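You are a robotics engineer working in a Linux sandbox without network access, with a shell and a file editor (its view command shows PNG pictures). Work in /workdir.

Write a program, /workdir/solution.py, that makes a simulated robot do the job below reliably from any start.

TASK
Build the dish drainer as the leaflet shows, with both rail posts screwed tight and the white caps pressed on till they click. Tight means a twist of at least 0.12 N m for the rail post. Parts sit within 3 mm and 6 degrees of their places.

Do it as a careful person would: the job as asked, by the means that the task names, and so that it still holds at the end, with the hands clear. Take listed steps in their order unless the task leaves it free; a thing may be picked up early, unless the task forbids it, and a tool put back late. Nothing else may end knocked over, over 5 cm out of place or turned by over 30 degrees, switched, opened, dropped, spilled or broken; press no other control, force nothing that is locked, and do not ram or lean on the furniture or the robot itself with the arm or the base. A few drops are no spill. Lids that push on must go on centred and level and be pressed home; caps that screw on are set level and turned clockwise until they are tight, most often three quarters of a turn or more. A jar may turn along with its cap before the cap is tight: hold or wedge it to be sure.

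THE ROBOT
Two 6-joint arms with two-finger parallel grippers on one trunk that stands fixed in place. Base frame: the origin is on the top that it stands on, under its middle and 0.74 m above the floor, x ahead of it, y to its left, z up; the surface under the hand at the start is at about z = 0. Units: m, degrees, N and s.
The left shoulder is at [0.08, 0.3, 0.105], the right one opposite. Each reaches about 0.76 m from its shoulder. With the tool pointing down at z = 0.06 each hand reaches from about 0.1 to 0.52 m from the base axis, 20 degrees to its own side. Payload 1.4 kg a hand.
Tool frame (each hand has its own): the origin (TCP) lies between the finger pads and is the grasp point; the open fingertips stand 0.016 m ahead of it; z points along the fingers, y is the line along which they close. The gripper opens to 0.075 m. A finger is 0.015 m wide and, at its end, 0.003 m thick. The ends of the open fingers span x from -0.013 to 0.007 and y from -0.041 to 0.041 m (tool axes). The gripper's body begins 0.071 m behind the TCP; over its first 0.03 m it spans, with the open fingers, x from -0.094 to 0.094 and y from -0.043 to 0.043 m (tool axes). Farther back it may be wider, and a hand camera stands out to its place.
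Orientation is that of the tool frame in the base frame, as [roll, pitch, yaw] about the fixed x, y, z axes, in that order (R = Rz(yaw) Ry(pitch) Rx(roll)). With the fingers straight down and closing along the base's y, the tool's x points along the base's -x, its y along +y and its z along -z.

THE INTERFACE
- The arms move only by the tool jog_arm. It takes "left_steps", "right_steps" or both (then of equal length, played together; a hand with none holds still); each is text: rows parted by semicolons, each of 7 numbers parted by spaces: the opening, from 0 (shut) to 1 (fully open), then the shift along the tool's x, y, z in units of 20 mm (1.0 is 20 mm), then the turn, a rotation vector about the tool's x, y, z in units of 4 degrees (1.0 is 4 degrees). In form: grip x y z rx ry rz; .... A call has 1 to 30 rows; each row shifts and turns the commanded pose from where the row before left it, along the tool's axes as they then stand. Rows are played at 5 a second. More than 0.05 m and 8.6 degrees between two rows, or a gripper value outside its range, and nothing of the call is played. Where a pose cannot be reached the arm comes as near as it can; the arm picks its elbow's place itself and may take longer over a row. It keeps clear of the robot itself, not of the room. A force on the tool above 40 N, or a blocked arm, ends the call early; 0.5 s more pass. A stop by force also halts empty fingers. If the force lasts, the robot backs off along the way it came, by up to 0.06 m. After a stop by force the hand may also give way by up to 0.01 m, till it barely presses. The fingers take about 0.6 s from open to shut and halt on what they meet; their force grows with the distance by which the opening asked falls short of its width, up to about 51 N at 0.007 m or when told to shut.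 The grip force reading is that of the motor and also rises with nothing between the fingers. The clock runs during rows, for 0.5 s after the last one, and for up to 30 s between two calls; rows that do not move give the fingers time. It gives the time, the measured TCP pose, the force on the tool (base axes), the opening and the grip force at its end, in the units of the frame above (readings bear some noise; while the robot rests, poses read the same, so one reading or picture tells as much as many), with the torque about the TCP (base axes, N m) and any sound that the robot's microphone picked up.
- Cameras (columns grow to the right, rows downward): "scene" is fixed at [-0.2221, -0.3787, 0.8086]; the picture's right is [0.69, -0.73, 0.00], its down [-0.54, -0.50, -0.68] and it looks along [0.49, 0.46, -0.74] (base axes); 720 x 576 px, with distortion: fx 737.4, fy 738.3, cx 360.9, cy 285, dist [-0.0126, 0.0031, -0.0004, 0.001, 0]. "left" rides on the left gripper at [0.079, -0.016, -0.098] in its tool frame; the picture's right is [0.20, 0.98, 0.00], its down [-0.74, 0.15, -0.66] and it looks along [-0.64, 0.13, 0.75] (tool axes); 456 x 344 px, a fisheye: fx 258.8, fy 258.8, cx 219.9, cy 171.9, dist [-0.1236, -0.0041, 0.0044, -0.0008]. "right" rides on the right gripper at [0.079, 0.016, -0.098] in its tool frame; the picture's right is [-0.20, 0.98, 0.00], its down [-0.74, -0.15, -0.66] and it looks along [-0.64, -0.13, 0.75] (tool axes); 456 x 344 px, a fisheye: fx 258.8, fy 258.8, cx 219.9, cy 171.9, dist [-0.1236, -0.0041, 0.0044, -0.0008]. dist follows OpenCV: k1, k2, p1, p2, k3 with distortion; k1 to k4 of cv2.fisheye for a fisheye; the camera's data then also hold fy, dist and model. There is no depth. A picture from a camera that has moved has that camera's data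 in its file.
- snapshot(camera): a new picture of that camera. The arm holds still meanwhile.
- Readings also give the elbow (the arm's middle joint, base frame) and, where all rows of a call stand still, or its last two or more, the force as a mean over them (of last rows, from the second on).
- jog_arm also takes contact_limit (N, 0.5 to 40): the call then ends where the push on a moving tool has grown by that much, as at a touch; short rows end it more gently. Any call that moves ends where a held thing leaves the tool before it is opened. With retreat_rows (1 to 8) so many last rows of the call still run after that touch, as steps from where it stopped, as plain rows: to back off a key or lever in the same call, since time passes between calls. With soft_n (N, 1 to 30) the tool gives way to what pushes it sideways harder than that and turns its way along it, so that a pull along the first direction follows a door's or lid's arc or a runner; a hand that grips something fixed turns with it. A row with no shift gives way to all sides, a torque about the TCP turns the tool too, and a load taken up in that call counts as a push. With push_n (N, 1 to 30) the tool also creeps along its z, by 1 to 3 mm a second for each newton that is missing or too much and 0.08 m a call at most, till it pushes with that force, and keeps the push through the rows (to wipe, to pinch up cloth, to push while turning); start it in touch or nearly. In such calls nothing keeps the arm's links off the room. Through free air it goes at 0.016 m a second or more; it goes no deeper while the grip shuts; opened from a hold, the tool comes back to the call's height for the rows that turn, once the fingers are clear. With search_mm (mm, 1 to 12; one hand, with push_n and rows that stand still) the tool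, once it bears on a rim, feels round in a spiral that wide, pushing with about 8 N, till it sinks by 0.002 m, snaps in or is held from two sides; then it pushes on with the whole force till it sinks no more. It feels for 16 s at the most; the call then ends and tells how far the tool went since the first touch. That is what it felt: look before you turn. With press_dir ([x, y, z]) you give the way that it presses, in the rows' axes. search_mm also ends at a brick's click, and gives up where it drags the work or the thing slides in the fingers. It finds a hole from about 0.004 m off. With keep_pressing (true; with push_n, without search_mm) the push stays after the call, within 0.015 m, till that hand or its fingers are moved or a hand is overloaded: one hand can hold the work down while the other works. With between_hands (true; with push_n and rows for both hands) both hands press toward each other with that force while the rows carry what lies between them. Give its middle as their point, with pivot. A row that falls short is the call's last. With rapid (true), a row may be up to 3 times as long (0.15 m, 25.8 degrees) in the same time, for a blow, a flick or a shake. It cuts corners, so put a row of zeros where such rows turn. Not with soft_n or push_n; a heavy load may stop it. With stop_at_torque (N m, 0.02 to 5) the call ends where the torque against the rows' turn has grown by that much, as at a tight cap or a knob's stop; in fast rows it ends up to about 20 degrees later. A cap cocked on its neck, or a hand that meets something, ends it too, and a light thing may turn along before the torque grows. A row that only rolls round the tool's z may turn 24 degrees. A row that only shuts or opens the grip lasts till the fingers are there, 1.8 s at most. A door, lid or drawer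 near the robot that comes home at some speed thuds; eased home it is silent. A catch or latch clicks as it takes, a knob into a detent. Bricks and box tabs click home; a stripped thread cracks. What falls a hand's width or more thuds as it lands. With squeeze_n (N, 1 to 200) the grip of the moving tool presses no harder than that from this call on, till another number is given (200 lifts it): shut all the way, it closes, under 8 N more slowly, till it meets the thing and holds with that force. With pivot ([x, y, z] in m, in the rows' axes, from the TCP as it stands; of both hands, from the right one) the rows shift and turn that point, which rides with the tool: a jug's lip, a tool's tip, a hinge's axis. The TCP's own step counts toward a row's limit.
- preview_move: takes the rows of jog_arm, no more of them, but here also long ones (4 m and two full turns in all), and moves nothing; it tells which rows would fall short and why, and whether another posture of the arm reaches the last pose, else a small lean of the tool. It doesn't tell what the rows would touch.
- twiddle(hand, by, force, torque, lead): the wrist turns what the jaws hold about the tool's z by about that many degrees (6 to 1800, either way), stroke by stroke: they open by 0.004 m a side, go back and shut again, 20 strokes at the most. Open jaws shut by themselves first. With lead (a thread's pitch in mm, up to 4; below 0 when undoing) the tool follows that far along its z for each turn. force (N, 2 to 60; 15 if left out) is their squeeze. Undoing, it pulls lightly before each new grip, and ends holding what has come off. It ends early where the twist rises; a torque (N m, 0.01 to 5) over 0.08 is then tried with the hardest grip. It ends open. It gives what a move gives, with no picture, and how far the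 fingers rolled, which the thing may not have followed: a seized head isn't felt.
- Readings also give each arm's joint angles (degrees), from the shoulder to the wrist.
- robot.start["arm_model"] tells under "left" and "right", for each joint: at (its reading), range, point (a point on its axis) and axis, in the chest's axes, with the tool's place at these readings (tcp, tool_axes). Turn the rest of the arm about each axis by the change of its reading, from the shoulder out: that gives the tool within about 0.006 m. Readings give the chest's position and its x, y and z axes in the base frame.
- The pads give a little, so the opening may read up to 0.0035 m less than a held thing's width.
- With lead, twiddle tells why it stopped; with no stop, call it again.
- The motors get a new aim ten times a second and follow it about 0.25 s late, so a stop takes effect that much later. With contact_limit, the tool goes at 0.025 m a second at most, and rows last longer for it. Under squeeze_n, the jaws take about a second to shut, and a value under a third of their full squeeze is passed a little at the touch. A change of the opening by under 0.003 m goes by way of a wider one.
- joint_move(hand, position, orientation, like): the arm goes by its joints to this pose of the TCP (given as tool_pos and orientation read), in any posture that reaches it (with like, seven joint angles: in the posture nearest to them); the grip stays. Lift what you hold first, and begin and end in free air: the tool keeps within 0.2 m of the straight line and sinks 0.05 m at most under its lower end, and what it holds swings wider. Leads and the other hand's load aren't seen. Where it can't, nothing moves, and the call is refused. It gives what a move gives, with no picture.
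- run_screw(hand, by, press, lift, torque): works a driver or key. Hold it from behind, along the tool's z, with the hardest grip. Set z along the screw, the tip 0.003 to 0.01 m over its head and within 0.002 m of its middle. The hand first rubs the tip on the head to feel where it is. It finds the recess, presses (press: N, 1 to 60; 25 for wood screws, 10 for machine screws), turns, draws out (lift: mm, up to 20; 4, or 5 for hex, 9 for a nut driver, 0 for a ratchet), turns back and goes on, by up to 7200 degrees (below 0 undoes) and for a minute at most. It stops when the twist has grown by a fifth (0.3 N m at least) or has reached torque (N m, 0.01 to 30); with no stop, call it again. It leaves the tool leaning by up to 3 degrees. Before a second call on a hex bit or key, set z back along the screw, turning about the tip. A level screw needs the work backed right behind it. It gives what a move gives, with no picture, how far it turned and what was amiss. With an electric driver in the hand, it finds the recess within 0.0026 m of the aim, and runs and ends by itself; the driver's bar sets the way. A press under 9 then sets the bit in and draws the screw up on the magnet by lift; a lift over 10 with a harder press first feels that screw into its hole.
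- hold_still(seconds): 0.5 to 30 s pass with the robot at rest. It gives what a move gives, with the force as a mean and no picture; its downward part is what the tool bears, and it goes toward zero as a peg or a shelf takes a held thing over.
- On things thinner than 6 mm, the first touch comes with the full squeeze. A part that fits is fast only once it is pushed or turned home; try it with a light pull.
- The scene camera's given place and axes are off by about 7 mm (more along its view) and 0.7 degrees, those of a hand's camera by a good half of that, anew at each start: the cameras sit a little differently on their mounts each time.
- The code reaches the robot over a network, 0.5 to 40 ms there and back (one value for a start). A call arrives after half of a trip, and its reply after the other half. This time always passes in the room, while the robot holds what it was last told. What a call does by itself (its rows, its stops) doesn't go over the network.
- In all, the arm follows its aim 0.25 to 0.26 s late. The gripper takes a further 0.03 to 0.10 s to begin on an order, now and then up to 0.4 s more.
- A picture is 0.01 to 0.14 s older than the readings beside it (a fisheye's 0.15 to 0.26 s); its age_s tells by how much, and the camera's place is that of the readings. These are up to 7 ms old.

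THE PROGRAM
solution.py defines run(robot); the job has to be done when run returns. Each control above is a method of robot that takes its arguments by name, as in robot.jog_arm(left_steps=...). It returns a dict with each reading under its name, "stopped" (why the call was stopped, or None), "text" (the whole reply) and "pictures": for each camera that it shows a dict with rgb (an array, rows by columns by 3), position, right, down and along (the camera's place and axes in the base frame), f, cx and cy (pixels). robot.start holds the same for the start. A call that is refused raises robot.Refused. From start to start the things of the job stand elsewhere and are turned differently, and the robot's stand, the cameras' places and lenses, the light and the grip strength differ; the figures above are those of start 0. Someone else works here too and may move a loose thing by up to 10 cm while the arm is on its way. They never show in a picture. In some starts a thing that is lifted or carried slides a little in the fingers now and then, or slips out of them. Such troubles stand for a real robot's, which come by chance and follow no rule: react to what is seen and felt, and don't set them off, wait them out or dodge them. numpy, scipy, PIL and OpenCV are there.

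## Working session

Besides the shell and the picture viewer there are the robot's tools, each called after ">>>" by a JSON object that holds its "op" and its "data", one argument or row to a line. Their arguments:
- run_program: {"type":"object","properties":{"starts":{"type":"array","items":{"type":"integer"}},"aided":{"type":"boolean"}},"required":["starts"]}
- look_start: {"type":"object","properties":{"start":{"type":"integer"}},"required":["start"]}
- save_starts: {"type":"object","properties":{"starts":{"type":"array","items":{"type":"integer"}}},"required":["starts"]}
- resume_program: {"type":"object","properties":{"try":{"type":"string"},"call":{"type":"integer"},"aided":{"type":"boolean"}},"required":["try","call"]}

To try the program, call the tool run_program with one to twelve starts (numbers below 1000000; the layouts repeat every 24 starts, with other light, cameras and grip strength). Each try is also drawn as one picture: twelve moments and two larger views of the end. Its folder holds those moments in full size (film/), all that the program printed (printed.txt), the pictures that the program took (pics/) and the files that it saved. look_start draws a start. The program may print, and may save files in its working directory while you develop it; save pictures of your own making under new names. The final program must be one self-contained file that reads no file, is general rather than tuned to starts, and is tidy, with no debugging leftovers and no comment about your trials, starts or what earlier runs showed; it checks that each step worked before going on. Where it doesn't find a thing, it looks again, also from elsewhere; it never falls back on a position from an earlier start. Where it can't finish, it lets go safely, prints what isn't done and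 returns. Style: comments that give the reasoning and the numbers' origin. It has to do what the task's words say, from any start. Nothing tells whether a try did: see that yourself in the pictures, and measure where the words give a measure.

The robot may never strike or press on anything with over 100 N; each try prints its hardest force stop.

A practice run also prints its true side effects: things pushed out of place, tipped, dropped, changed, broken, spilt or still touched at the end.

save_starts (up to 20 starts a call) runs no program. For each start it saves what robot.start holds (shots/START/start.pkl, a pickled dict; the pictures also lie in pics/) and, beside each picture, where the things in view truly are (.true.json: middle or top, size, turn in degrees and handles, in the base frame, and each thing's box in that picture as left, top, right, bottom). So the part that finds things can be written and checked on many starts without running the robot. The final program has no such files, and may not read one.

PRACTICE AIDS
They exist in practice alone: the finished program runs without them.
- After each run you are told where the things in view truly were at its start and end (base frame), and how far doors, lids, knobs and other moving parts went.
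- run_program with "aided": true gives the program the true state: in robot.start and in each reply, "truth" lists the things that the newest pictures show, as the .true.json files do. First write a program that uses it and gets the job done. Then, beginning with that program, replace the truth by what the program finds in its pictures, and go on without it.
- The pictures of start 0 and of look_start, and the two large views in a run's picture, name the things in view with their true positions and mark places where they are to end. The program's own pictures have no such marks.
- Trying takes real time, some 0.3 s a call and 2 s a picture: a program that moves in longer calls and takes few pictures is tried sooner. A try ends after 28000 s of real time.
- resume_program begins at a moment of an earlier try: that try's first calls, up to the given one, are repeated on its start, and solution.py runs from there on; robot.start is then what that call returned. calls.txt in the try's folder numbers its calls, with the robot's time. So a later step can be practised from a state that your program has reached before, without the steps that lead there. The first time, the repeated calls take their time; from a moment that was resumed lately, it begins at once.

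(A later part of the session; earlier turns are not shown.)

```bash
cd /workdir && cat src/50_parts.py src/60_world.py
```

```text
# ---------------------------------------------------------------- things

class Solid:
    """A box, or with no width a cylinder, round a thing's z axis; sizes in mm."""

    def __init__(self, low, high, length, width=None):
        self.round = width is None
        self.half = np.array([length, width or length, high - low]) * MM / 2
        self.middle = (low + high) * MM / 2 * EZ

    def distance(self, points):
        p = points - self.middle
        d = np.stack([norm(p[..., :2]), np.abs(p[..., 2])], -1) - self.half[1:] if self.round else np.abs(p) - self.half
        return norm(np.maximum(d, 0)) + np.minimum(d.max(-1), 0)

    def entry(self, eye, rays, swell):
        """How far each ray runs till it meets the solid, made larger all round by swell."""
        eye, half, rays = eye - self.middle, self.half + swell, rays + 1e-9
        a, b = (-half - eye) / rays, (half - eye) / rays
        near, far = np.minimum(a, b).max(-1), np.maximum(a, b).min(-1)
        if self.round:
            square, mixed = (rays[..., :2] ** 2).sum(-1), rays[..., :2] @ eye[:2]
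            root = np.sqrt(np.maximum(mixed ** 2 - square * (eye[:2] @ eye[:2] - half[0] ** 2), 0))
            near, far = np.maximum(near, (-mixed - root) / square), np.minimum(far, (root - mixed) / square)
        return np.where((near < far) & (near > 0), near, np.inf)

    def rim(self, spacing):
        if self.round:
            return circle(self.half[0], max(int(2 * np.pi * self.half[0] / spacing), 5))
        corners = np.array([(1, 1, 0), (-1, 1, 0), (-1, -1, 0), (1, -1, 0), (1, 1, 0)]) * self.half
        return np.concatenate([np.linspace(a, b, int(norm(b - a) / spacing) + 1, endpoint=False)
                               for a, b in zip(corners, corners[1:])])

    def skin(self, spacing):
        levels = np.linspace(-1, 1, int(2 * self.half[2] / spacing) + 2) * self.half[2]
        return np.concatenate([self.rim(spacing) + self.middle + z * EZ for z in levels])

    def outline(self, eye):
        """The silhouette as the eye sees it: points, tangents, and directions that lead off the solid."""
        eye, parts = eye - self.middle, []
        spacing = np.clip(self.half.max() / 8, 4 * MM, 12 * MM)
        if self.round:
            radius, tall = self.half[1], self.half[2] * EZ
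            toward, half = np.arctan2(eye[1], eye[0]), np.arccos(min(radius / norm(eye[:2]), 1))
            for spoke in spin(2, toward + np.array([half, -half]))[:, :3, 0]:
                parts.append(line_outline(radius * spoke - tall, radius * spoke + tall, spoke, spacing))
            for way in (-1, 1):
                face_shows = way * eye[2] > tall[2]
                arc = np.linspace(half, 2 * np.pi - half, 11) if face_shows else np.linspace(-half, half, 11)
                spokes = spin(2, toward + arc[1:-1])[:, :3, 0]
                parts.append((radius * spokes + way * tall, np.cross(EZ, spokes), spokes + way * EZ))
        else:
            faces = np.r_[np.eye(3), -np.eye(3)]
            beyond = faces @ eye - np.abs(faces) @ self.half
            facing = beyond >= min(beyond.max(), 0)
            for a in faces[facing]:
                for b in faces[~facing & (faces @ a == 0)]:
                    along = np.cross(a, b)
                    parts.append(line_outline((a + b - along) * self.half, (a + b + along) * self.half, a + b, spacing))
        return placed(pose(self.middle), join(*parts))


class Kind:
    """A shape, with its origin in the middle of the face that it rests on, and its colour.

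    Things whose sides look as grey as the table have a ring (height, radius) on top that stands out.
    """

    def __init__(self, name, colour, *solids, ring=None, weight=0.0):
        self.name, self.colour, self.solids, self.ring, self.weight = name, colour, solids, ring, weight
        self.round, self.half, self.middle = solids[0].round, solids[0].half, solids[0].middle
        self.width = 2 * self.half[1]
        self.low = min(s.middle[2] - s.half[2] for s in solids)
        self.high = max(s.middle[2] + s.half[2] for s in solids)

    def skin(self, spacing=13 * MM):
        return np.concatenate([s.skin(spacing) for s in self.solids])

    def rests(self):
        """The ways it can come to rest on something level, the steadiest first."""
        side = shift(z=self.half[1]) @ spin(0, np.pi / 2) @ pose(-self.middle)
        if not self.round:
            return [pose()]
        return [pose(), side, shift(z=self.high) @ spin(0, np.pi)] if self.high < 2 * self.width else [side, pose()]

    def outline(self, T, eye, whole=True):
        eye = apply(inverse(T), eye)
        points, tangents, outward = join(*[s.outline(eye) for s in self.solids])
        # An edge counts only where the thing's other solids are neither in front of it nor behind it.
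        bare = np.all([np.isinf(s.entry(eye, unit(points - eye), -0.5 * MM)) for s in self.solids], 0)
        outline = points[bare], tangents[bare], outward[bare]
        if self.ring and unit(eye - self.high * EZ)[2] > 0.15 and not (whole and self is CAP):
            z, radius = np.array(self.ring) * MM
            points, tangents, inward = hole_outline(z * EZ, radius, 32)
            sides = (outline[0][:, 2] < z - MM) & whole
            outline = join([part[sides] for part in outline], (points, tangents, inward if self is CUP else -inward))
        if self is RAIL and whole and eye[2] > self.high:
            outline = join(outline, *[hole_outline(np.array([x, 0, self.high]), 5.75 * MM, 12) for x in (-0.1, 0.1)])
        return placed(T, outline)


# Sizes measured in calibrated close-up pictures. A post is a body, a spigot on top and a stud below.
BASE = Kind("base", "wood", Solid(0, 28, 320, 170))
POST = Kind("rail post", "wood", Solid(0, 115, 22), Solid(115, 135, 10), Solid(-13, 0, 8), weight=0.35)
RAIL = Kind("cloth rail", "dark wood", Solid(0, 16, 236, 24), weight=0.55)
CUP = Kind("cutlery cup", "steel", Solid(0, 100, 56), ring=(100, 25.5), weight=0.9)
PLATE_PEG = Kind("plate peg", "wood", Solid(0, 95, 12))
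GLASS_PEG = Kind("glass peg", "dark wood", Solid(0, 135, 12))
CAP = Kind("cap", "white", Solid(0, 18, 21), Solid(18, 22, 12), ring=(18, 10.5))
LONG_HOLDER = Kind("holder of the plate pegs", "green", Solid(0, 22, 220, 89))
SHORT_HOLDER = Kind("holder of the posts", "green", Solid(0, 22, 140, 89))
LEAFLET = Kind("leaflet", "white", Solid(0, 297, 2, 420))
LEAFLET_LEAN = 28 * DEG
PEG_DEPTH, CUP_DEPTH, CAP_DEPTH = 18 * MM, 18 * MM, 12 * MM
THREAD, FIRST_TURN = 5 * MM, 45 * DEG       # a post's stud drops in freely up to its last 5 mm
# What comes in each holder, and where its origin is.
SLOTS = {LONG_HOLDER: [(PLATE_PEG, (x, y, 6)) for x in (-90, -45, 0, 45, 90) for y in (-27, 27)],
         SHORT_HOLDER: [(GLASS_PEG, (x, 25, 6)) for x in (-50, 0, 50)] + [(POST, (x, -25, 22)) for x in (-35, 35)]}


class Thing:
    """A thing in the room; it rides with its parent, which may be another thing or an arm."""

    def __init__(self, kind, place, parent=None):
        self.kind, self.fitted = kind, False
        self.put(place, parent)

    def put(self, place, parent=None):
        self.parent, self.local = parent, place if parent is None else inverse(parent.pose) @ place

    @property
    def pose(self):
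        return self.local if self.parent is None else self.parent.pose @ self.local

    @property
    def middle(self):
        return apply(self.pose, self.kind.middle)

    @property
    def skin(self):
        return apply(self.pose, self.kind.skin())


class Site(Thing):
    """A place for a part; depth is how far it goes into, or over, what it stands on."""

    def __init__(self, kind, place, parent=None, depth=0.0):
        super().__init__(kind, place, parent)
        self.depth, self.final = depth, parent is not None and parent.kind is BASE

    def has(self, part):
        """Whether the part's lower end is in this place, if not yet all the way."""
        gap = (part.pose - self.pose)[:3, 3]
        return norm(gap[:2]) < (18 if self.kind is CAP else 8) * MM and abs(gap[2]) < self.depth - 5 * MM and part.pose[2, 2] > 0.9


def sites(stand):
    """The places in a holder, or those on the base in the leaflet's order.

    Within a step of the leaflet, the order keeps what is already fitted out of the hand's way.
    """
    def ordered(holes, direction):
        return [HOLES[k] for k in sorted(holes, key=lambda k: apply(stand.pose, HOLES[k]) @ direction)]

    if stand.kind is not BASE:
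        return [Site(kind, stand.pose @ pose(np.array(at) * MM), stand, stand.kind.high - at[2] * MM - kind.low)
                for kind, at in SLOTS[stand.kind]]
    steps = [(POST, ordered(POST_HOLES, -EY), 0, -POST.low),
             (RAIL, [HOLES[POST_HOLES].mean(0)], 2 * POST.half[2], POST.high - 2 * POST.half[2]),
             (CUP, [RECESS], -CUP_DEPTH, CUP_DEPTH),
             (PLATE_PEG, ordered(BACK_ROW, EY) + ordered(FRONT_ROW, EY), -PEG_DEPTH, PEG_DEPTH),
             (GLASS_PEG, ordered(GLASS_HOLES, -EX), -PEG_DEPTH, PEG_DEPTH),
             (CAP, ordered(GLASS_HOLES, -EX), GLASS_PEG.high - PEG_DEPTH - CAP_DEPTH, CAP_DEPTH)]
    return [Site(kind, stand.pose @ pose(hole + z * EZ), stand, depth) for kind, holes, z, depth in steps for hole in holes]


def obstacle(place, *sizes):
    return Thing(Kind("obstacle", None, Solid(*sizes)), place)


def limbs(arm, q=PARKED):
    """An arm as three plain obstacles: upper arm, forearm and hand."""
    shoulder, elbow, _, _, tool = arm.frames(q)
    return [obstacle(shoulder, -45, 300, 95), obstacle(elbow @ shift(x=-0.02), -30, 290, 120),
            obstacle(tool, -215, 16, 220, 110)]


# ---------------------------------------------------------------- the room, and ways through it

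# Friction and lag leave a travelling hand up to about a centimetre off its path.
CLEARANCE = 18 * MM
FAR = 40 * MM
# About how far the hand's outer parts go when a joint turns by a radian.
JOINT_SWEEP = np.array([0.35, 0.35, 0.3, 0.22, 0.18, 0.1])


def sweep(a, b):
    return norm((a - b) * JOINT_SWEEP)


def wall(y):
    return obstacle(shift(y=y + 0.5), 0, 2000, 3000, 1000)


class World:
    """All that is known to be in the room, and how to move the arms among it."""

    def __init__(self, robot):
        self.arms = [Arm(robot, side) for side in ("left", "right")]
        self.random = np.random.default_rng(0)
        self.table = obstacle(pose(), -100, 0, 3000, 3000)
        # The robot's own fixed parts: a mast that leans back between the arms, and each arm's foot and plate.
        mast = shift(z=0.1) @ spin(1, -27 * DEG)
        self.things = [self.table, obstacle(pose(), 0, 120, 110), obstacle(mast, 0, 700, 96)]
        for arm in self.arms:
            self.things += [obstacle(pose(arm.foot), 0, 130, 100), obstacle(pose(arm.foot), 0, 6, 74, 204)]
        # By its own readings, the robot also refuses to enter at least these spaces (mapped with preview_move).
        self.barred = [obstacle(pose(arm.foot), 0, 66, 78, 218) for arm in self.arms] + self.things[1:3]
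        # Space that the arms keep out of until they have looked: all that is lower than the tallest part,
        # the far side where the leaflet stands, and all to the left of where the left arm starts.
        self.unseen = [obstacle(pose(), 0, 165, 3000, 3000), wall(0.39),
                       obstacle(shift(x=0.39) @ spin(1, LEAFLET_LEAN) @ shift(x=0.2), 0, 300, 400, 3000)]

    def of(self, *kinds):
        return [thing for thing in self.things if thing.kind in kinds]

    def add(self, thing):
        self.things.append(thing)
        return thing

    @contextmanager
    def without(self, *things):
        """Takes things out of the room for a while, so that they hide nothing."""
        everything, self.things = self.things, [thing for thing in self.things if thing not in things]
        yield
        self.things = everything

    def other(self, arm):
        return self.arms[1 - self.arms.index(arm)]

    def distances(self, points, things, within):
        """The distance from each point to the nearest of these things, or about `within` if that is less."""
        flat = points.reshape(-1, 3)
        x, y, z = np.ascontiguousarray(flat.T)
        least, most, nearest = flat.min(0), flat.max(0), np.full(len(flat), within)
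        for thing in things:
            T = thing.pose
            for solid in thing.kind.solids:
                middle, half = apply(T, solid.middle), np.abs(T[:3, :3]) @ solid.half + within
                if (middle - half < most).all() and (middle + half > least).all():
                    near = np.flatnonzero((np.abs(z - middle[2]) < half[2]) & (np.abs(y - middle[1]) < half[1]))
                    near = near[np.abs(x[near] - middle[0]) < half[0]]
                    nearest[near] = np.minimum(nearest[near], solid.distance((flat[near] - T[:3, 3]) @ T[:3, :3]))
        return nearest.reshape(points.shape[:-1])

    def around(self, arm, ignore=()):
        """What an arm must keep off. One arm works at a time, and the other is parked meanwhile."""
        things = [thing for thing in self.things if thing is not arm.held and thing not in ignore]
        return things + self.unseen + limbs(self.other(arm))

    def gaps(self, arm, q, opening, ignore=()):
        """The free space round each of the arm's balls, for each row of joint angles."""
        centres, radii = arm.balls(q, opening)
        gaps = self.distances(centres, self.around(arm, ignore), LINK_RADIUS + FAR)
        shoulder, *_, tool = arm.frames(q)
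        hand = apply(tool @ inverse(arm.true_pose(q)), centres[:, LINK_BALLS:])
        upper = apply(inverse(shoulder), hand)
        upper[..., 2] -= np.clip(upper[..., 2], 0, arm.lengths[0])
        upper = norm(upper) - LINK_RADIUS
        upper[:, 1:1 + len(HAND_BALLS)] -= 12 * MM
        gaps[:, LINK_BALLS:] = np.min([gaps[:, LINK_BALLS:], upper, self.distances(hand, self.barred, LINK_RADIUS + FAR)], 0)
        return np.minimum(gaps - radii, FAR)

    def clearance(self, arm, q):
        """The least free space round the arm and what it holds."""
        gaps = self.gaps(arm, q, max(arm.width, arm.opening)).min(1)
        if arm.held:
            skin = apply(arm.true_pose(q) @ arm.held.local, arm.held.kind.skin())
            gaps = np.minimum(gaps, self.distances(skin, self.around(arm), FAR).min(1))
        return gaps

    def depths(self, eye, rays, things, swell=0.0):
        """How far each ray runs till it meets one of these things."""
        depths = np.full(rays.shape[:-1], np.inf)
        for thing in things:
            T = thing.pose
            for solid in thing.kind.solids:
                depths = np.minimum(depths, solid.entry((eye - T[:3, 3]) @ T[:3, :3], rays @ T[:3, :3], swell))
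        return depths

    def shaft(self, arm, q):
        """The way straight up from these joints to where there is room, and the clearance along it."""
        rises = np.arange(0, 0.15, 0.005)
        path = arm.joints_for(shift(z=rises[1:]) @ arm.true_pose(q))
        path = np.r_[[q], path[np.cumprod(arm.room(path) > 2 * DEG) > 0]]
        gaps = np.maximum(self.clearance(arm, path), 0)
        free = np.cumprod(gaps > np.minimum(np.maximum.accumulate(gaps), 5 * MM) - 2 * MM)
        count = 1 + np.where(free, np.minimum(gaps, CLEARANCE) - 0.02 * rises[:len(gaps)], -1).argmax()
        return path[:count], gaps[:count]

    def route(self, arm, goal):
        """A free way to the goal, and the clearance along it.

        The shortest way over random stopovers, most of them higher up, is checked leg by leg;
        a blocked leg is struck out and the search repeated.
        """
        ends = np.array([arm.q, goal])
        tight = self.clearance(arm, ends)
        if tight[1] < 0:
            raise Setback(f"there is no room for the {arm.side} hand")

        def surplus(q, wanted):
            # The ends may be in tight places; from there the demand grows gradually.
            gaps = self.clearance(arm, q)
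            return gaps, gaps - np.minimum((tight - 2 * MM + 0.15 * sweep(q[:, None], ends)).min(1), wanted)

        for count, wanted in ((0, CLEARANCE), (60, CLEARANCE), (300, CLEARANCE / 2)):
            share = np.clip(self.random.uniform(-0.4, 1.4, (count, 1)), 0, 1)
            size = self.random.uniform(0.15, 1, (count, 1)) * (1 + count / 300)
            stray = size * DEG * self.random.normal([0, -22, 0, 0, 0, 0], [6, 8, 14, 14, 10, 10], (count, 6))
            nodes = np.clip(ends[0] + share * (ends[1] - ends[0]) + stray, *(arm.limits + [4 * DEG, -4 * DEG]).T)
            nodes = np.r_[ends, nodes[surplus(nodes, wanted + 5 * MM)[1] > 0] if count else nodes]
            lengths, legs = sweep(nodes[:, None], nodes) + 0.04, {}
            for _ in range(1 + count):
                before, chain = dijkstra(lengths, indices=1, return_predecessors=True)[1], [0]
                while before[chain[-1]] >= 0:
                    chain.append(before[chain[-1]])
                if len(chain) == 1:
                    break
                for i, j in zip(chain, chain[1:]):
                    if (i, j) not in legs:
                        q = np.linspace(nodes[i], nodes[j], int(sweep(nodes[i], nodes[j]) / 0.012) + 3)
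                        gaps, spare = surplus(q, wanted)
                        if spare.min() < 0:
                            lengths[i, j] = lengths[j, i] = 0
                            break
                        legs[i, j] = q, gaps
                else:
                    return join(*[legs[leg] for leg in zip(chain, chain[1:])])
        raise Setback(f"there is no free way for the {arm.side} hand")

    @staticmethod
    def paced(arm, q, gaps):
        """Cuts a way into rows that stay under jog_arm's limits, and are shorter where there is little room."""
        T = arm.frames(q)[-1]
        steps = inverse(T[:-1]) @ T[1:]
        rows = np.max([norm(steps[:, :3, 3]) / 0.036, norm(turn_of(steps)) / (7 * DEG),
                       np.abs(np.diff(q, axis=0)).max(1) / (9 * DEG)], 0)
        clock = np.r_[0, np.cumsum(rows / np.clip(0.12 + 1.3 * gaps[1:] / FAR, 0.12, 1))]
        # Half and quarter rows at the ends keep the hand from swinging past its goal.
        times = np.cumsum(np.r_[0.5, np.ones(int(clock[-1])), 0.5, 0.25, 0.1])
        times *= clock[-1] / times[-1]
        return np.stack([np.interp(times, clock, angles) for angles in q.T], -1)

    def rise(self, arm):
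        if not arm.anchored:
            arm.anchor(np.clip(arm.q, *arm.limits.T))
        path, gaps = self.shaft(arm, arm.q)
        if len(path) > 1:
            arm.move(self.paced(arm, path, gaps))

    def park(self, arm):
        if sweep(arm.q, PARKED) > 0.02:
            self.rise(arm)
            arm.move(self.paced(arm, *self.route(arm, PARKED)))

    def go(self, arm, goal, opening=None):
        """Brings an arm up, across, and down to rest at the goal; the other one first withdraws."""
        self.rise(arm)
        self.park(self.other(arm))
        arm.opening = arm.opening if arm.held else opening
        path, gaps = self.shaft(arm, goal)
        arm.move(self.paced(arm, *join(self.route(arm, path[-1]), (path[::-1], gaps[::-1]))), still=2)
```

```bash
cd /workdir && cat src/80_plan.py src/90_job.py
```

```text
# ---------------------------------------------------------------- choosing grasps

PAD = np.array([-1, 0, 8]) * MM                                 # the middle of the pads' ends, in tool axes
FINGERTIPS = np.array([(7, 0, 16), (-5, 0, 16), (-56, 0, -43)]) * MM
PLAY = 19 * MM          # how much wider than a part the jaws open; the cup leaves no more
NARROW_PLAY = 10 * MM   # the same where there is no room for that
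HOVER = 14 * MM         # how high the fingers, or a part's lower end, wait while the camera looks
# Where a part may be gripped (x and z in mm).
GRIPS = {POST: [(0, z) for z in (97, 82, 67, 52)], CUP: [(0, 86), (0, 74)], CAP: [(0, 10)],
         PLATE_PEG: [(0, z) for z in (80, 66, 52)], GLASS_PEG: [(0, z) for z in (119, 102, 85, 68)],
         RAIL: [(x, 10) for x in range(-100, 101, 25)]}
# The lean with which a part is offered to its hole, and the axis of that lean.
LEANS = {POST: (1, 12 * DEG), PLATE_PEG: (1, 12 * DEG), GLASS_PEG: (1, 12 * DEG), CAP: (1, 12 * DEG),
         CUP: (1, 6 * DEG), RAIL: (0, 10 * DEG)}
STROKE_STEP = 7.5 * DEG
GOOD, RELAY_COST = 5.0, 3.0     # a cost that needs no bettering, and the cost of setting a part down on the way


def grasps(kind):
    """Tool poses in the part's frame, and their costs.

    A hand that points down presses best. The pads let a part turn at about 0.25 N m, so a short lever is safest.
    """
    rank, pitch = grid(np.arange(len(GRIPS[kind])), np.arange(-86, 95 + 45 * (kind is CAP), 8) * DEG).T
    x, z = np.array(GRIPS[kind])[rank.astype(int)].T * MM
    lever = np.abs(x) + z - z.min()
    return tool_pose(np.stack([x, 0 * x, z], -1), 0, pitch) @ pose(-PAD), 25 * lever + 2 * (pitch - 15 * DEG) ** 2


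def twins(kind, place):
    """All the poses in which a part looks the same."""
    turns = spin(2, np.arange(0, 360, 12 if kind.round else 180) * DEG)
    if kind in (PLATE_PEG, GLASS_PEG) and place[2, 2] < 0.8:
        turns = np.r_[turns, shift(z=kind.high) @ spin(1, np.pi) @ turns]
    return place @ turns


def clear_above(part, tools):
    """How far these tool poses have to rise for the fingers to hover over a part, and not to put a low one in the shade."""
    return max(part.skin[:, 2].max() + HOVER, 55 * MM * (part.kind is CAP)) - apply(tools, FINGERTIPS)[..., 2].min(-1)


def leaning(kind, share):
    """A lean about the middle of the part's lower end."""
    axis, angle = LEANS[kind]
    return shift(z=kind.low) @ spin(axis, share * angle) @ shift(z=-kind.low)


def drag_of(kind, leant):
    """The level direction in which a leaning part is dragged: toward its lean, or against it if it has the hole."""
    return unit(leant[..., :3, 2] * [1, 1, 0]) * (-1 if kind in (CAP, RAIL) else 1)


# One pick and place: the part's pose to grasp it by, the tool's pose in that frame, and the jaws' opening.
Carry = namedtuple("Carry", "part arm place hold opening site")


class Planner:
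    """Finds an arm and a grasp that suit both where a part is and where it goes."""

    def __init__(self, world):
        self.world, self.shunned = world, []

    def shun(self, arm, q):
        """Makes a stance that has failed, and those like it, dearer."""
        self.shunned.append((arm, q))

    def strain(self, arm, tools, opening, ignore=()):
        """A cost for each tool pose that grows as room and joint travel run out; infinite where they have."""
        q = arm.joints_for(tools)
        room, cost = arm.room(q), np.full(len(tools), np.inf)
        able = room > 2.5 * DEG
        if able.any():
            gaps = self.world.gaps(arm, q[able], opening, ignore)
            gaps[:, :-2 * len(FINGER_BALLS)] -= 6 * MM     # only the fingers' place is known to a millimetre or two
            least = gaps.min(1)
            cost[able] = (np.where(least > MM, 10 * np.exp(-least / (3 * MM)), np.inf) + 0.03 * np.exp(-gaps / 0.01).sum(1)
                          + 4 * np.exp(-room[able] / (4 * DEG)) + 0.8 * q[able, 4] ** 2 + 0.1 * q[able, 5] ** 2
                          + sum(3 * np.exp(-(sweep(q[able], bad) / 0.04) ** 2) for who, bad in self.shunned if who is arm))
        return cost

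    def stances(self, arm, part, site, holds, play=PLAY):
        """For each grasp the best way to take the part (site is the part) or to set it down at a site.

        Gives the costs, the part's poses, and the sides (1 or -1) toward which it has room to lean.
        """
        kind, places = part.kind, twins(part.kind, site.pose)
        hold, turn = grid(np.arange(len(holds)), np.arange(len(places))).T
        tools, width = places[turn] @ holds[hold], kind.width
        low = np.maximum(site.skin[:, 2].min() + 8 * MM - apply(tools, FINGERTIPS)[..., 2].min(1), 0)
        cost = np.where((np.abs(tools[:, 2, 1]) < 0.2) & (tools[:, 2, 2] < 0) & (low < 16 * MM)
                        & (arm.room(arm.solve(tools)) > -5 * DEG), 0, np.inf)
        ignore, side = [] if site is part else [part], np.ones(len(tools))

        def strain(poses, opening, ignore):
            costs, live = cost.copy(), np.isfinite(cost)
            if live.any():
                costs[live] = np.maximum(cost[live], self.strain(arm, poses[live], opening, ignore))
            return costs

        top = clear_above(site, tools)
        for rise in (top, low, (low + top) / 2):
            cost = strain(shift(z=rise) @ tools, width + play, ignore)
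        cost = strain(shift(z=low) @ tools, width, [part])
        if site is not part and site.final and kind is POST:
            cost = strain(shift(z=5 * MM) @ places[turn] @ spin(2, -FIRST_TURN) @ holds[hold], width + play, ignore)
        if site is not part and site.depth:
            others, both = [t for t in self.world.around(arm, ignore) if t.kind is not BASE and t is not site.parent], []
            for way in (1, -1):
                leant = shift(z=site.depth + HOVER / 2) @ places @ leaning(kind, way)
                free = self.world.distances(apply(leant, kind.skin()), others, FAR).min(1) > 3 * MM
                # A part follows the soft wrist well when it is drawn toward it, and badly when it is pushed ahead of it.
                wrist = unit((leant[turn] @ holds[hold] @ inverse(arm.reach) - leant[turn])[:, :3, 3])
                pushed = 5 * np.maximum(-(wrist * drag_of(kind, leant[turn])).sum(1), 0)
                both.append(np.where(free[turn], strain(leant[turn] @ holds[hold], width, ignore) + pushed, np.inf))
            cost, side = np.min(both, 0), 1 - 2 * np.argmin(both, 0)
        # The camera should see the part from just above the place, and its lower end when it is in the hand.
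        spot = apply(site.pose, kind.middle)
        rays = (shift(z=top) @ tools @ arm.mount)[:, :3, 3] - spot
        cost = cost + 1.5 * (self.world.depths(spot, unit(rays), self.world.around(arm, [part]), 4 * MM) < norm(rays))
        ends = unit(apply(inverse(holds @ arm.mount), kind.low * EZ))
        cost = cost + 4 * ramp(np.arccos(ends[hold, 2]), 28 * DEG, 40 * DEG) * (site is not part and site.depth > 0)
        best = cost.reshape(len(holds), -1).argmin(1) + np.arange(len(holds)) * len(places)
        return cost[best], places[turn[best]], side[best]

    def swing(self, post):
        """The arm and the tool poses, in the post's frame, of the longest clockwise stroke that has room."""
        holds, best = grasps(POST)[0], (0, None, None)
        holds = holds[:len(holds) // len(GRIPS[POST])]
        turns = spin(2, -np.arange(0, 2 * np.pi, STROKE_STEP))
        for arm in self.world.arms:
            for hold in holds:
                tools = post.pose @ turns @ hold
                strain = np.max([self.strain(arm, shift(z=rise) @ tools, POST.width + PLAY, [post])
                                 for rise in (0, clear_above(post, tools))], 0)
                for first in np.flatnonzero(strain < 4):
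                    stroke = np.roll(np.arange(len(turns)), -first)[:25]
                    stroke = stroke[np.cumprod(strain[stroke] < 4) > 0]
                    # The more the hand points down, the more it turns by its wrist alone, and the less it shoves.
                    worth = len(stroke) * (1 - 0.5 * abs(hold[0, 2])) - strain[stroke].mean()
                    if worth > best[0] and len(stroke) > 4:
                        best = worth, arm, turns[stroke] @ hold
        if not best[1]:
            raise Setback("there is no room to turn the post")
        return best[1:]

    def relays(self, part):
        """Places where a part can be left to be taken anew: free holes of its holder, or free spots of the table."""
        world, kind = self.world, part.kind
        places = [site for holder in world.of(*SLOTS) for site in sites(holder) if site.kind is kind]
        spots = world.random.uniform([0.06, -0.22, -np.pi], [0.32, 0.28, np.pi], (300, 3))
        rests = kind.rests()[:2] if part.pose[2, 2] < -0.5 else kind.rests()[:1]
        places += [Site(kind, flat_pose(*spot) @ rest) for spot in spots for rest in rests]

        def free(site):
            others = [thing for thing in world.things if thing not in (part, world.table, site.parent)]
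            return world.distances(site.skin, others, FAR).min() > 15 * MM and norm(site.middle - part.middle) > 0.01

        return islice(filter(free, places), 60)

    def choose(self, parts, goal):
        """The cheapest carry that brings one of the parts to the goal, or to a place from which it can get there."""
        kind, arms, offers, starts = goal.kind, self.world.arms, [], {}
        holds, liking = grasps(kind)
        held = parts[0].parent in arms
        if held:
            holds, liking = np.r_[[inverse(parts[0].local)], holds], np.r_[0, liking]
        ends = {arm: liking + self.stances(arm, parts[0], goal, holds)[0] for arm in arms}

        def offer(start, site, onward):
            (part, arm, play), (costs, places) = start, starts[start]
            k = (costs + onward).argmin()
            offers.append(((costs + onward)[k], Carry(part, arm, places[k], holds[k], kind.width + play, site)))

        def best():
            return min(offers, key=lambda each: each[0])

        for play, part in product((PLAY, NARROW_PLAY), parts):
            for arm in arms:
                if held:
                    costs, places = np.where((np.arange(len(holds)) == 0) & (arm.held is part), 0, np.inf), [None] * len(holds)
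                else:
                    costs, places, _ = self.stances(arm, part, part, holds, play)
                starts[part, arm, play] = costs + 1.5 * (play < PLAY), places
                offer((part, arm, play), goal, ends[arm])
            if best()[0] < GOOD:
                break
        part = min(starts, key=lambda start: (starts[start][0] + liking).min())[0]
        able = [start for start in starts if start[0] is part and np.isfinite(starts[start][0]).any()]
        if best()[0] > GOOD + RELAY_COST and able:
            for count, site in enumerate(self.relays(part)):
                there = {arm: self.stances(arm, part, site, holds)[0] for arm in arms}
                rest = RELAY_COST + min((there[arm] + ends[arm]).min() for arm in arms)
                for start in able:
                    offer(start, site, liking + there[start[1]] + rest)
                if best()[0] < GOOD + RELAY_COST + 0.5 * count:
                    break
        self.cost = best()[0]  # trace
        if np.isinf(best()[0]):
            trace('no plan', [round(float(s[0].min()), 1) for s in starts.values()], [round(float(e.min()), 1) for e in ends.values()])
            raise Setback(f"no grasp brings the {kind.name} to its place")
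        return best()[1]

    def plan(self, parts, goal):
        """The cheapest carry whose grasp the robot itself allows."""
        for _ in range(30):
            carry = self.choose(parts, goal)
            if carry.arm.held:
                return carry
            self.world.park(self.world.other(carry.arm))
            q = carry.arm.joints_for(carry.place @ carry.hold)
            if carry.arm.allows(q, carry.opening + 6 * MM):
                return carry
            trace('  refused', carry.arm.side, q / DEG)
            self.shun(carry.arm, q)
        raise Setback(f"the {goal.kind.name} lies too close to the robot")


# ---------------------------------------------------------------- the job

TRIES = 12      # for each step; a regrasp, or a part that is found elsewhere, also takes one


class Job:
    def __init__(self, robot):
        self.robot, self.world = robot, World(robot)
        for arm in self.world.arms:
            arm.find_mount(robot.start["pictures"][arm.side])
        self.eyes = Eyes(self.world, robot.start["pictures"])
        self.survey, self.planner = Survey(self.world, self.eyes), Planner(self.world)
        self.fitter = Fitter(self.world, self.eyes, self.survey, self.planner)

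    def persist(self, step, *arguments):
        """Repeats a step till it tells that it is done; after a setback, it goes on from how things are then."""
        self.planner.shunned, self.survey.vouched = [], []
        for _ in range(TRIES):
            try:
                self.regroup()
                if step(*arguments):
                    return True
            except (Setback, self.robot.Refused) as setback:
                trace('SETBACK')
                print(f"Setback: {setback}.")
                for arm in self.world.arms:
                    self.planner.shun(arm, arm.q)
        return False

    def regroup(self):
        """Frees the hands of what they are not meant to hold, and looks for what has slipped out or is in doubt."""
        for arm in self.world.arms:
            part = arm.held
            if part and not arm.grips(part.kind):
                print(f"The {part.kind.name} has slipped out of the {arm.side} hand.")
                arm.held = None
                part.put(part.pose)
                self.world.things.remove(part)
                self.survey.doubted.append(part)
            if not arm.held and not arm.opening:
                arm.grip(arm.width + PLAY)
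        self.survey.resolve()

    def advance(self, goal):
        """Carries a part to the goal, or nearer to it; tells whether it is fitted."""
        world, fitter = self.world, self.fitter
        parts = [part for part in world.of(goal.kind) if not part.fitted]
        if not parts:
            self.survey.locate(Thing(goal.kind, goal.pose))
            return False
        # What is in a hand, or on the base but not fitted, comes first; else the parts near the robot do.
        parts.sort(key=lambda part: norm(part.middle[:2] - [0.15, 0.05]))
        parts = ([part for part in parts if part.parent in world.arms]
                 or [part for part in parts if part.parent is goal.parent or world.distances(part.skin, [goal.parent], FAR).min() < 2 * MM]
                 or parts)
        part, arm = parts[0], None
        if not (goal.kind is POST and part.parent is goal.parent and goal.has(part)):
            carry = self.planner.plan(parts, goal)
            part, arm = carry.part, carry.arm
            trace(goal.kind.name, arm.side, 'pitch', np.arctan2(carry.hold[0, 2], -carry.hold[2, 2]) / DEG, 'cost', self.planner.cost, part.middle * 1000, 'to', carry.site.middle * 1000, 't', arm.reply['clock'])
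            if not arm.held and not fitter.take(carry):
                return False
            fitter.place(arm, carry.site)
            if carry.site is not goal:
                return False
        if goal.kind is POST:
            fitter.screw(part)
        else:
            fitter.confirm(arm, part)
        part.fitted = True
        for arm in world.arms:
            arm.clicked = False
        return True

    def withdraw(self):
        """Puts down what is still in a hand, and takes the hands away."""
        for arm in sorted(self.world.arms, key=lambda arm: -sweep(arm.q, PARKED)):
            if arm.held:
                self.fitter.put_down(arm)
            self.world.park(arm)
        return True

    def build(self):
        """Gives the names of the parts that are not fitted."""
        if not self.survey.base and not self.persist(self.survey.first_look):
            return ["all parts"]
        goals = sites(self.survey.base)
        for count, goal in enumerate(goals):
            if skip(self, goal): continue  # trace
            checkpoint(self)  # trace
            if count and (goal.kind is not goals[count - 1].kind or goal.kind in (POST, CAP)):
                self.persist(self.survey.review)
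            if not self.persist(self.advance, goal):
                return [goal.kind.name for goal in goals[count:]]
        return []


def run(robot):
    job = Job(robot)
    missing = job.build()
    job.persist(job.withdraw)
    print(f"Not fitted: {', '.join(missing)}." if missing else "The dish drainer is built.")
```

```bash
cd /workdir && cat src/85_fit.py
```

```text
# ---------------------------------------------------------------- fitting parts

# A leaning end catches in its hole from 0 to 10 mm short of it, and up to 2 mm beside it.
# Where it lands, try by try (mm along and across the drag):
LANDINGS = [(-5, 0), (-8, 0), (-6, 1.5), (-6, -1.5), (-2, 0), (-11, 0)]
PAD_TORQUE = 0.125          # N m; half of what turns a part between the pads
PEG_SWAY = 7.0              # mm; how far the top of a glass peg gives way in its loose hole
PUSHES = (6.0, 15.0, 22.0)  # N; most parts sink under the first, and a cap clicks at about 12 N
MAX_BEND = 10 * DEG         # the farthest that a push may take a joint's aim from the joint
SCREW_SQUEEZE = 42.0        # N; the pads slip round a post at about 0.3 N m then, which is tight and spares the thread
TIGHT = 0.14                # N m beyond the wrist's own friction; the task asks for 0.12
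SEATED = 2.2 * MM           # the task allows 3 mm, and the pictures tell a height to within 1 mm


def squared(local):
    """The nearest pose, in tool axes, at which a part lies centred and flat between the pads."""
    across = local[:3, :3] @ unit(local[1, :3] * [1, 1, 0])
    local = pose(PAD) @ nudge(np.r_[0, 0, 0, np.cross(across, EY)]) @ pose(-PAD) @ local
    return shift(y=-local[1, 3]) @ local


class Fitter:
    """The hand work: taking a part, easing it into its place, and making it fast."""

    def __init__(self, world, eyes, survey, planner):
        self.world, self.eyes, self.survey, self.planner = world, eyes, survey, planner

    def take(self, carry):
        """Grips a part; tells False, before touching it, if it has to be planned for anew."""
        part, arm, kind = carry.part, carry.arm, carry.part.kind
        planned = carry.place @ carry.hold
        grasp = inverse(part.pose) @ planned
        self.world.go(arm, arm.joints_for(shift(z=clear_above(part, planned)) @ planned), carry.opening)
        if not self.survey.sight(part, [self.eyes.look(arm)]) > STILL_THERE:
            self.survey.doubt(part)
        tool = part.pose @ grasp
        if norm((tool - planned)[:3, 3]) > 9 * MM:
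            return False
        spare = apply(tool, FINGERTIPS)[:, 2].min() - part.skin[:, 2].min()
        # A low part leaves no room for an error in height, so the fingertips go on till they touch what it lies on.
        rises = np.r_[np.arange(clear_above(part, tool), 14 * MM, -7 * MM), np.array([11, 8, 6, 5]) * MM]
        arm.settle(arm.joints_for(shift(z=rises + max(-spare, 0)) @ tool), PAD)
        arm.move(arm.joints_for(shift(z=np.linspace(4 * MM + max(-spare, 0), -(spare + 2 * MM) * (spare < 8 * MM), 4)) @ tool))
        trace('  at', apply(inverse(arm.pose), tool[:3, 3]) * 1000, 'tips', (apply(arm.pose, FINGERTIPS)[:, 2].min() - part.skin[:, 2].min()) * 1000, arm.force)
        arm.grip(0.0, squeeze_n=200)
        trace('  gripped', arm.width * 1000, arm.reply[arm.side + '_gripper_force'])
        if not arm.grips(kind):
            self.survey.doubted.append(part)
            raise Setback(f"the {kind.name} is not between the fingers")
        # The jaws centre the part and square it to their pads.
        local = inverse(arm.pose) @ tool
        local = pose(local[:3, 3] * [1, 0, 1]) @ spin(1, turn_of(local)[1]) @ inverse(carry.hold)
        part.put(arm.pose @ local, arm)
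        arm.held = part
        return True

    def see_held(self, arm, view):
        """Finds how far the part has slid or turned between the pads; the farther, the clearer the picture must be.

        The camera sits to one side of the jaws, so the knowledge that they centre the part also tells its distance.
        """
        part, kind, tool = arm.held, arm.held.kind, arm.pose
        expected, trials = tool @ squared(part.local), []
        along = expected[:3, 2 if kind.round else 0]
        frame = pose(apply(tool, PAD), np.c_[along, np.cross(tool[:3, 1], along), tool[:3, 1]])

        def moved(x):
            return frame @ nudge(x) @ inverse(frame)

        # Shifts along the part, sideways on the pads and toward one pad, then turns about these. A cap has no lever to turn it.
        spread = np.array([3 * MM, 2 * MM, 0.12 * MM, 0.1 * DEG, 0.2 * DEG, (0.3 if kind is CAP else 1.5) * DEG])
        slides = grid(np.linspace(-1, 1, 41) * min(kind.half.max() / 2, 25 * MM), np.arange(-8, 9, 2) * MM, [0])
        for turn in [0] if kind is CAP else np.arange(-36, 37, 1.5) * DEG:
            shifts = apply(spin(2, turn), slides)
            rarity = np.log1p((slides / spread[:3]) ** 2).sum(1) + np.log1p((turn / spread[5]) ** 2)
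            outline = kind.outline(moved([0, 0, 0, 0, 0, turn]) @ expected, view.eye)
            scores = contrast(view, outline, shifts @ frame[:3, :3].T, None) - 0.5 * rarity
            trials.append((scores.max(), np.r_[shifts[scores.argmax()], 0, 0, turn]))
        start = max(trials, key=lambda trial: trial[0])[1]
        outline = placed(inverse(moved(start)), kind.outline(moved(start) @ expected, view.eye))
        x, _, hits = fit_edges(view, lambda x: placed(moved(x), outline), np.hypot(spread, start), None, (2, 1.5), start)
        trace('  held', hits.sum() / (len(hits) + 3), (apply(moved(x) @ expected, part.kind.low * EZ) - apply(expected, part.kind.low * EZ)) @ frame[:3, :3] * 1000, x[3:] / DEG)
        part.put(moved(x) @ expected if hits.sum() > 0.4 * len(hits) + 2 else expected, arm)

    def approach(self, arm, site, way):
        """Brings the held part over its place, and looks at both. way(place, side) gives the part's pose there."""
        part = arm.held
        (cost,), (place,), (side,) = self.planner.stances(arm, part, site, inverse(part.local)[None])
        if np.isinf(cost):
            raise Setback(f"the {part.kind.name} cannot be placed as it is held")
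        turn = inverse(site.pose) @ place
        self.world.go(arm, arm.joints_for(way(place, side) @ inverse(part.local)))
        view = self.eyes.look(arm)
        if site.parent and self.survey.sight(site.parent, [view]) < STILL_THERE:
            self.survey.doubt(site.parent)
        # The dark holes behind the part's end look much like that end, so their rims are blanked out.
        for hole in sites(site.parent) if site.parent else []:
            if hole.kind not in (CAP, RAIL):
                rim = circle(hole.kind.solids[-1].half[0] + 0.4 * MM, 24, hole.kind.low + hole.depth)
                cv2.polylines(view.open, [np.round(view.project(apply(hole.pose, rim))).astype(np.int32)], True, 0, 2)
        self.see_held(arm, view)
        return site.pose @ turn, side

    def set_down(self, arm, site):
        """Lowers the held part onto the table till it rests there."""
        place = self.approach(arm, site, lambda place, _: shift(z=HOVER) @ place)[0]
        rises = np.array([11, 8, 5, 2, 0, -2, -3]) * MM
        arm.move(arm.joints_for(shift(z=rises) @ place @ inverse(arm.held.local)))

    def offer(self, arm, site, landing):
        """Starts the held part in its place; tells whether it went in.

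        Holes have no lead-in and the arm is good to a millimetre or two only. So the part lands leaning, short of
        its place, is dragged till its low edge catches, and is stood up there with a little wiggle.
        """
        part, kind = arm.held, arm.held.kind

        def axes(place, side):
            """Along the drag, across it, and up."""
            toward = drag_of(kind, place @ leaning(kind, side))
            return np.array([toward, np.cross(EZ, toward), EZ])

        def poses(place, side, rows):
            """Rows give the lower end's way along the drag and height over the rim in mm, and the share of the lean."""
            return np.array([pose([way, landing[1], height + site.depth / MM] @ axes(place, side) * MM)
                             @ place @ leaning(kind, side * share) for way, height, share in rows])

        stance = self.approach(arm, site, lambda *stance: poses(*stance, [(landing[0], HOVER / MM, 1)])[0])
        self.eyes.calibration.loosen(1.5 * MM)
        frame, end = axes(*stance), apply(part.local, kind.low * EZ)

        def path(rows):
            return arm.joints_for(poses(*stance, rows) @ inverse(part.local))

        def move(rows, forces=np.zeros(3), still=0):
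            """Gives where the lower end has got to, in mm."""
            arm.move(path(rows), forces=forces @ frame, point=end, still=still)
            gap = frame @ (apply(arm.pose, end) - apply(site.pose, (kind.low + site.depth) * EZ)) / MM
            trace('    end', gap, frame[:2] @ part.pose[:3, 2] / DEG, frame @ arm.force)
            return gap

        give, sway = frame @ arm.give(end) @ frame.T, PEG_SWAY * (kind is CAP)
        trace('  offer side', stance[1], landing, 'give', give[2] * 1000, np.diag(give)[:2] * 1000, 'lever', norm(end - PAD) * 1000)
        arm.settle(path([(landing[0], z, 1) for z in (11, 8, 6, 5)]), end)
        landed = move([(landing[0], z, 1) for z in (3, 1, -0.5, -2)])
        # The soft wrist turns a push along the drag into a rise; the downward force has to outweigh that.
        ways = np.linspace(min(landed[0], -2), 4 + sway, 5 + int((max(-landed[0], 0) + sway) / 2))[1:]
        pull = np.clip(PAD_TORQUE / norm(end - PAD), 1.3, 2.0)
        drag = pull * np.minimum(0.5 + 0.25 * np.arange(len(ways)), 1)
        down = np.clip((drag * give[2, 0] + 3.5 * MM) / give[2, 2], 1.1 * pull, 6)
        steer = np.clip((landing[1] - landed[1]) / max(-landed[0], 3), -0.4, 0.4)
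        across = steer * drag + 0.3 * (-1) ** np.arange(len(ways))
        dragged = move([(way, landed[2] - 1, 1) for way in ways], np.c_[drag, across, -down], 1)
        if dragged[0] > 9 + 1.5 * sway and dragged[2] > landed[2] - 2:
            return False
        depth, lean = landed[2] - np.arange(3, 10), np.maximum(np.linspace(0.8, -0.4, 7), 0)
        wiggle = np.c_[[0.8, 0.8, 0.8, 0.6, 0.4, 0, 0], [0.4, -0.4] * 3 + [0]] * pull
        stood = move(np.c_[(1 + sway) * (lean > 0.1), depth, lean], np.c_[wiggle, np.full(7, -max(down[-1], 2 * pull))])
        # Even beside its hole, the end's middle comes down by the height of its low edge.
        sunk = max(landed[2], -0.5) - stood[2] - kind.half[1] * LEANS[kind][1] / MM
        return sunk > 3.5 and (kind is CUP or norm(stood[:2]) < 14)

    def press(self, arm, site):
        """Pushes the started part home along its axis, so that the loose base is not shoved; tells whether it is in."""
        part, kind = arm.held, arm.held.kind
        point = apply(part.local, kind.low * EZ)
        start, rounds = apply(arm.pose, point), np.r_[circle(1, 3), -circle(1, 3), np.zeros((3, 3))]

        def height():
            return (part.pose - site.pose)[2, 3]

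        for count, push in enumerate(PUSHES):
            # A cap takes its swaying peg back upright. The others go straight down from where their hole has led them.
            end = apply(arm.pose, point)
            home = np.r_[site.pose[:2, 3] if kind is CAP else end[:2], end[2] - max(height(), MM)]
            ends = end + np.outer([0.4, 0.7] + [1] * 7, home - end)
            # A little sideways force that goes round, and then some rocking, frees a part that has jammed askew.
            turns = Rotation.from_rotvec(np.cross(part.pose[:3, 2], EZ) + 2 * DEG * count * rounds).as_matrix()
            push = min(push, MAX_BEND / np.abs(arm.rates(arm.q, point)[2] / STIFFNESS).max())
            forces = np.outer(np.r_[np.linspace(4, push, 4), push, push, push, push / 2], -EZ) + rounds
            path = arm.joints_for(pose(ends, turns) @ pose(-end) @ arm.pose)
            arm.move(np.r_[path, path[-1:]], forces=np.r_[forces, [-2 * EZ]], point=point)
            trace('  pressed', push, (part.pose - site.pose)[:3, 3] * 1000, part.pose[:2, 2] / DEG, arm.force, self.clicked())
            if kind is not CAP and norm((apply(arm.pose, point) - start)[:2]) > 12 * MM + norm((start - site.pose[:3, 3])[:2]):
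                return False
            if self.clicked() if kind is CAP else abs(height()) < 2.5 * MM:
                return True
            if height() < (-7 if kind is CAP else 0) * MM:
                break
        return abs(height()) < 7 * MM

    def clicked(self):
        """Whether a click has been heard since the last part was fitted."""
        return any(arm.clicked for arm in self.world.arms)

    def start_thread(self, arm, site):
        """Turns the post a little under a push, after which it stands by itself; tells whether it does.

        The stud sinks too little to be sure of it by the height. But light pushes from side to side move one that
        stands beside its hole by 9 mm or more, and one in its hole by half of that at most.
        """
        post, turns = arm.held, spin(2, -np.arange(STROKE_STEP, FIRST_TURN + DEG, STROKE_STEP))
        place, stud = shift(z=THREAD) @ site.pose @ spin(2, yaw_of(inverse(site.pose) @ post.pose)), post.local[:3, 3]
        arm.move(arm.joints_for(place @ turns @ inverse(post.local)), forces=-PUSHES[0] * EZ, point=stud, still=1)
        trace('  started', (post.pose - site.pose)[:3, 3] * 1000, arm.force)
        rest, reached = np.tile(arm.q, (3, 1)), []
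        for push in (1.3, -1.3, 0):
            arm.move(rest, forces=push * arm.pose[:3, 1] - 0.5 * EZ, point=stud)
            reached.append(apply(post.pose, POST.low * EZ))
        trace('  wiggled', (reached[0] - reached[1]) * 1000, (post.pose - site.pose)[:3, 3] * 1000)
        return norm(reached[0] - reached[1]) < 6.5 * MM and (post.pose - site.pose)[2, 3] < THREAD + 5 * MM

    def place(self, arm, site):
        """Puts the held part in a place and lets go of it. If it will not go in, it is put down to be taken anew."""
        part = arm.held
        fasten = self.start_thread if part.kind is POST and site.final else self.press
        if not site.depth:
            self.set_down(arm, site)
        elif not (site.has(part) and fasten(arm, site)):
            if not any(self.offer(arm, site, landing) and fasten(arm, site) for landing in LANDINGS):
                self.planner.shun(arm, arm.q)
                if site.final:
                    self.put_down(arm)
                raise Setback(f"the {part.kind.name} does not go into its place")
        arm.grip(part.kind.width + PLAY)
        part.put(site.pose, site.parent)
        arm.held = None

    def put_down(self, arm):
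        part, hold = arm.held, inverse(arm.held.local)[None]
        self.place(arm, min(self.planner.relays(part), key=lambda site: self.planner.stances(arm, part, site, hold)[0][0]))

    def screw(self, post):
        """Turns the started post clockwise, stroke by stroke, till it is down and two strokes running find it tight."""
        (arm, stroke), opening = self.planner.swing(post), POST.width + PLAY
        trace('  stroke', arm.side, len(stroke), np.arcsin(norm(stroke[0][:2, 2])) / DEG)
        self.world.go(arm, arm.joints_for(post.pose @ stroke[0]), opening)
        friction, tight = 0.08, 0
        # The thread takes about four turns.
        for count in range(int(2400 * DEG / ((len(stroke) - 1) * STROKE_STEP))):
            self.eyes.calibration.loosen(1.5 * MM)
            view = self.eyes.look(arm)
            if self.survey.sight_base(view) < STILL_THERE:
                self.survey.doubt(post.parent)
            if tight >= (5 if self.height(post, [view]) > SEATED else 2):
                return
            path = arm.joints_for(post.pose @ stroke)
            arm.grip(0.0, squeeze_n=SCREW_SQUEEZE)
            if not arm.grips(POST):
                self.survey.doubted.append(post)
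                raise Setback("the post is not between the fingers")
            arm.move(path[1:], forces=-(2.0 if count else 5.0) * EZ, point=inverse(stroke[0])[:3, 3])
            tight = tight + 1 if arm.twist > friction + TIGHT else 0
            trace('  turned', arm.twist, friction, arm.force, (arm.pose - post.pose @ stroke[-1])[:3, 3] * 1000, arm.reply.get('heard'))
            arm.grip(opening)
            arm.move(path[-2::-1], still=1)
            # The way back, with open jaws, shows the wrist's own friction.
            friction = (friction + max(-arm.twist, 0.06)) / 2
        raise Setback("the post does not get tight")

    def height(self, part, views):
        """How far the worst point of a part on the base is above its place; not a number if the pictures do not show it."""
        frame = pose(part.pose[:3, 3], np.c_[EZ, EX, EY])
        spread = np.array([6 * MM, 0.3 * MM, 0.3 * MM, 0.3 * DEG, DEG, DEG])
        place, support = self.eyes.fit(part, views, (7 * MM, 0.1 * MM), spread, True, frame, 6 * MM)
        trace('  seated', support, (place - part.pose)[:3, 3] * 1000, place[:2, 2] / DEG)
        return (apply(place, part.kind.skin()) - part.skin)[:, 2].max() if support > 0.55 else np.nan

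    def confirm(self, arm, part):
        """Checks that a part sits in its place: a cap by its click, the others by two pictures, or by more."""
        if part.kind is CAP:
            if not self.clicked():
                raise Setback("the cap has not clicked")
            return
        views = [self.eyes.look(arm)]
        self.world.rise(arm)
        for look in (lambda: [self.eyes.look(arm)], lambda: self.eyes.tour(part.skin[::5], 3)):
            views += look()
            self.survey.sight(part.parent, views[-3:])
            height = self.height(part, views)
            if -2 * SEATED < height < SEATED:
                return
        part.put(shift(z=np.nan_to_num(height)) @ part.pose, part.parent)
        self.survey.doubted.append(part)
        raise Setback(f"the {part.kind.name} is not seen to sit in its place")
```

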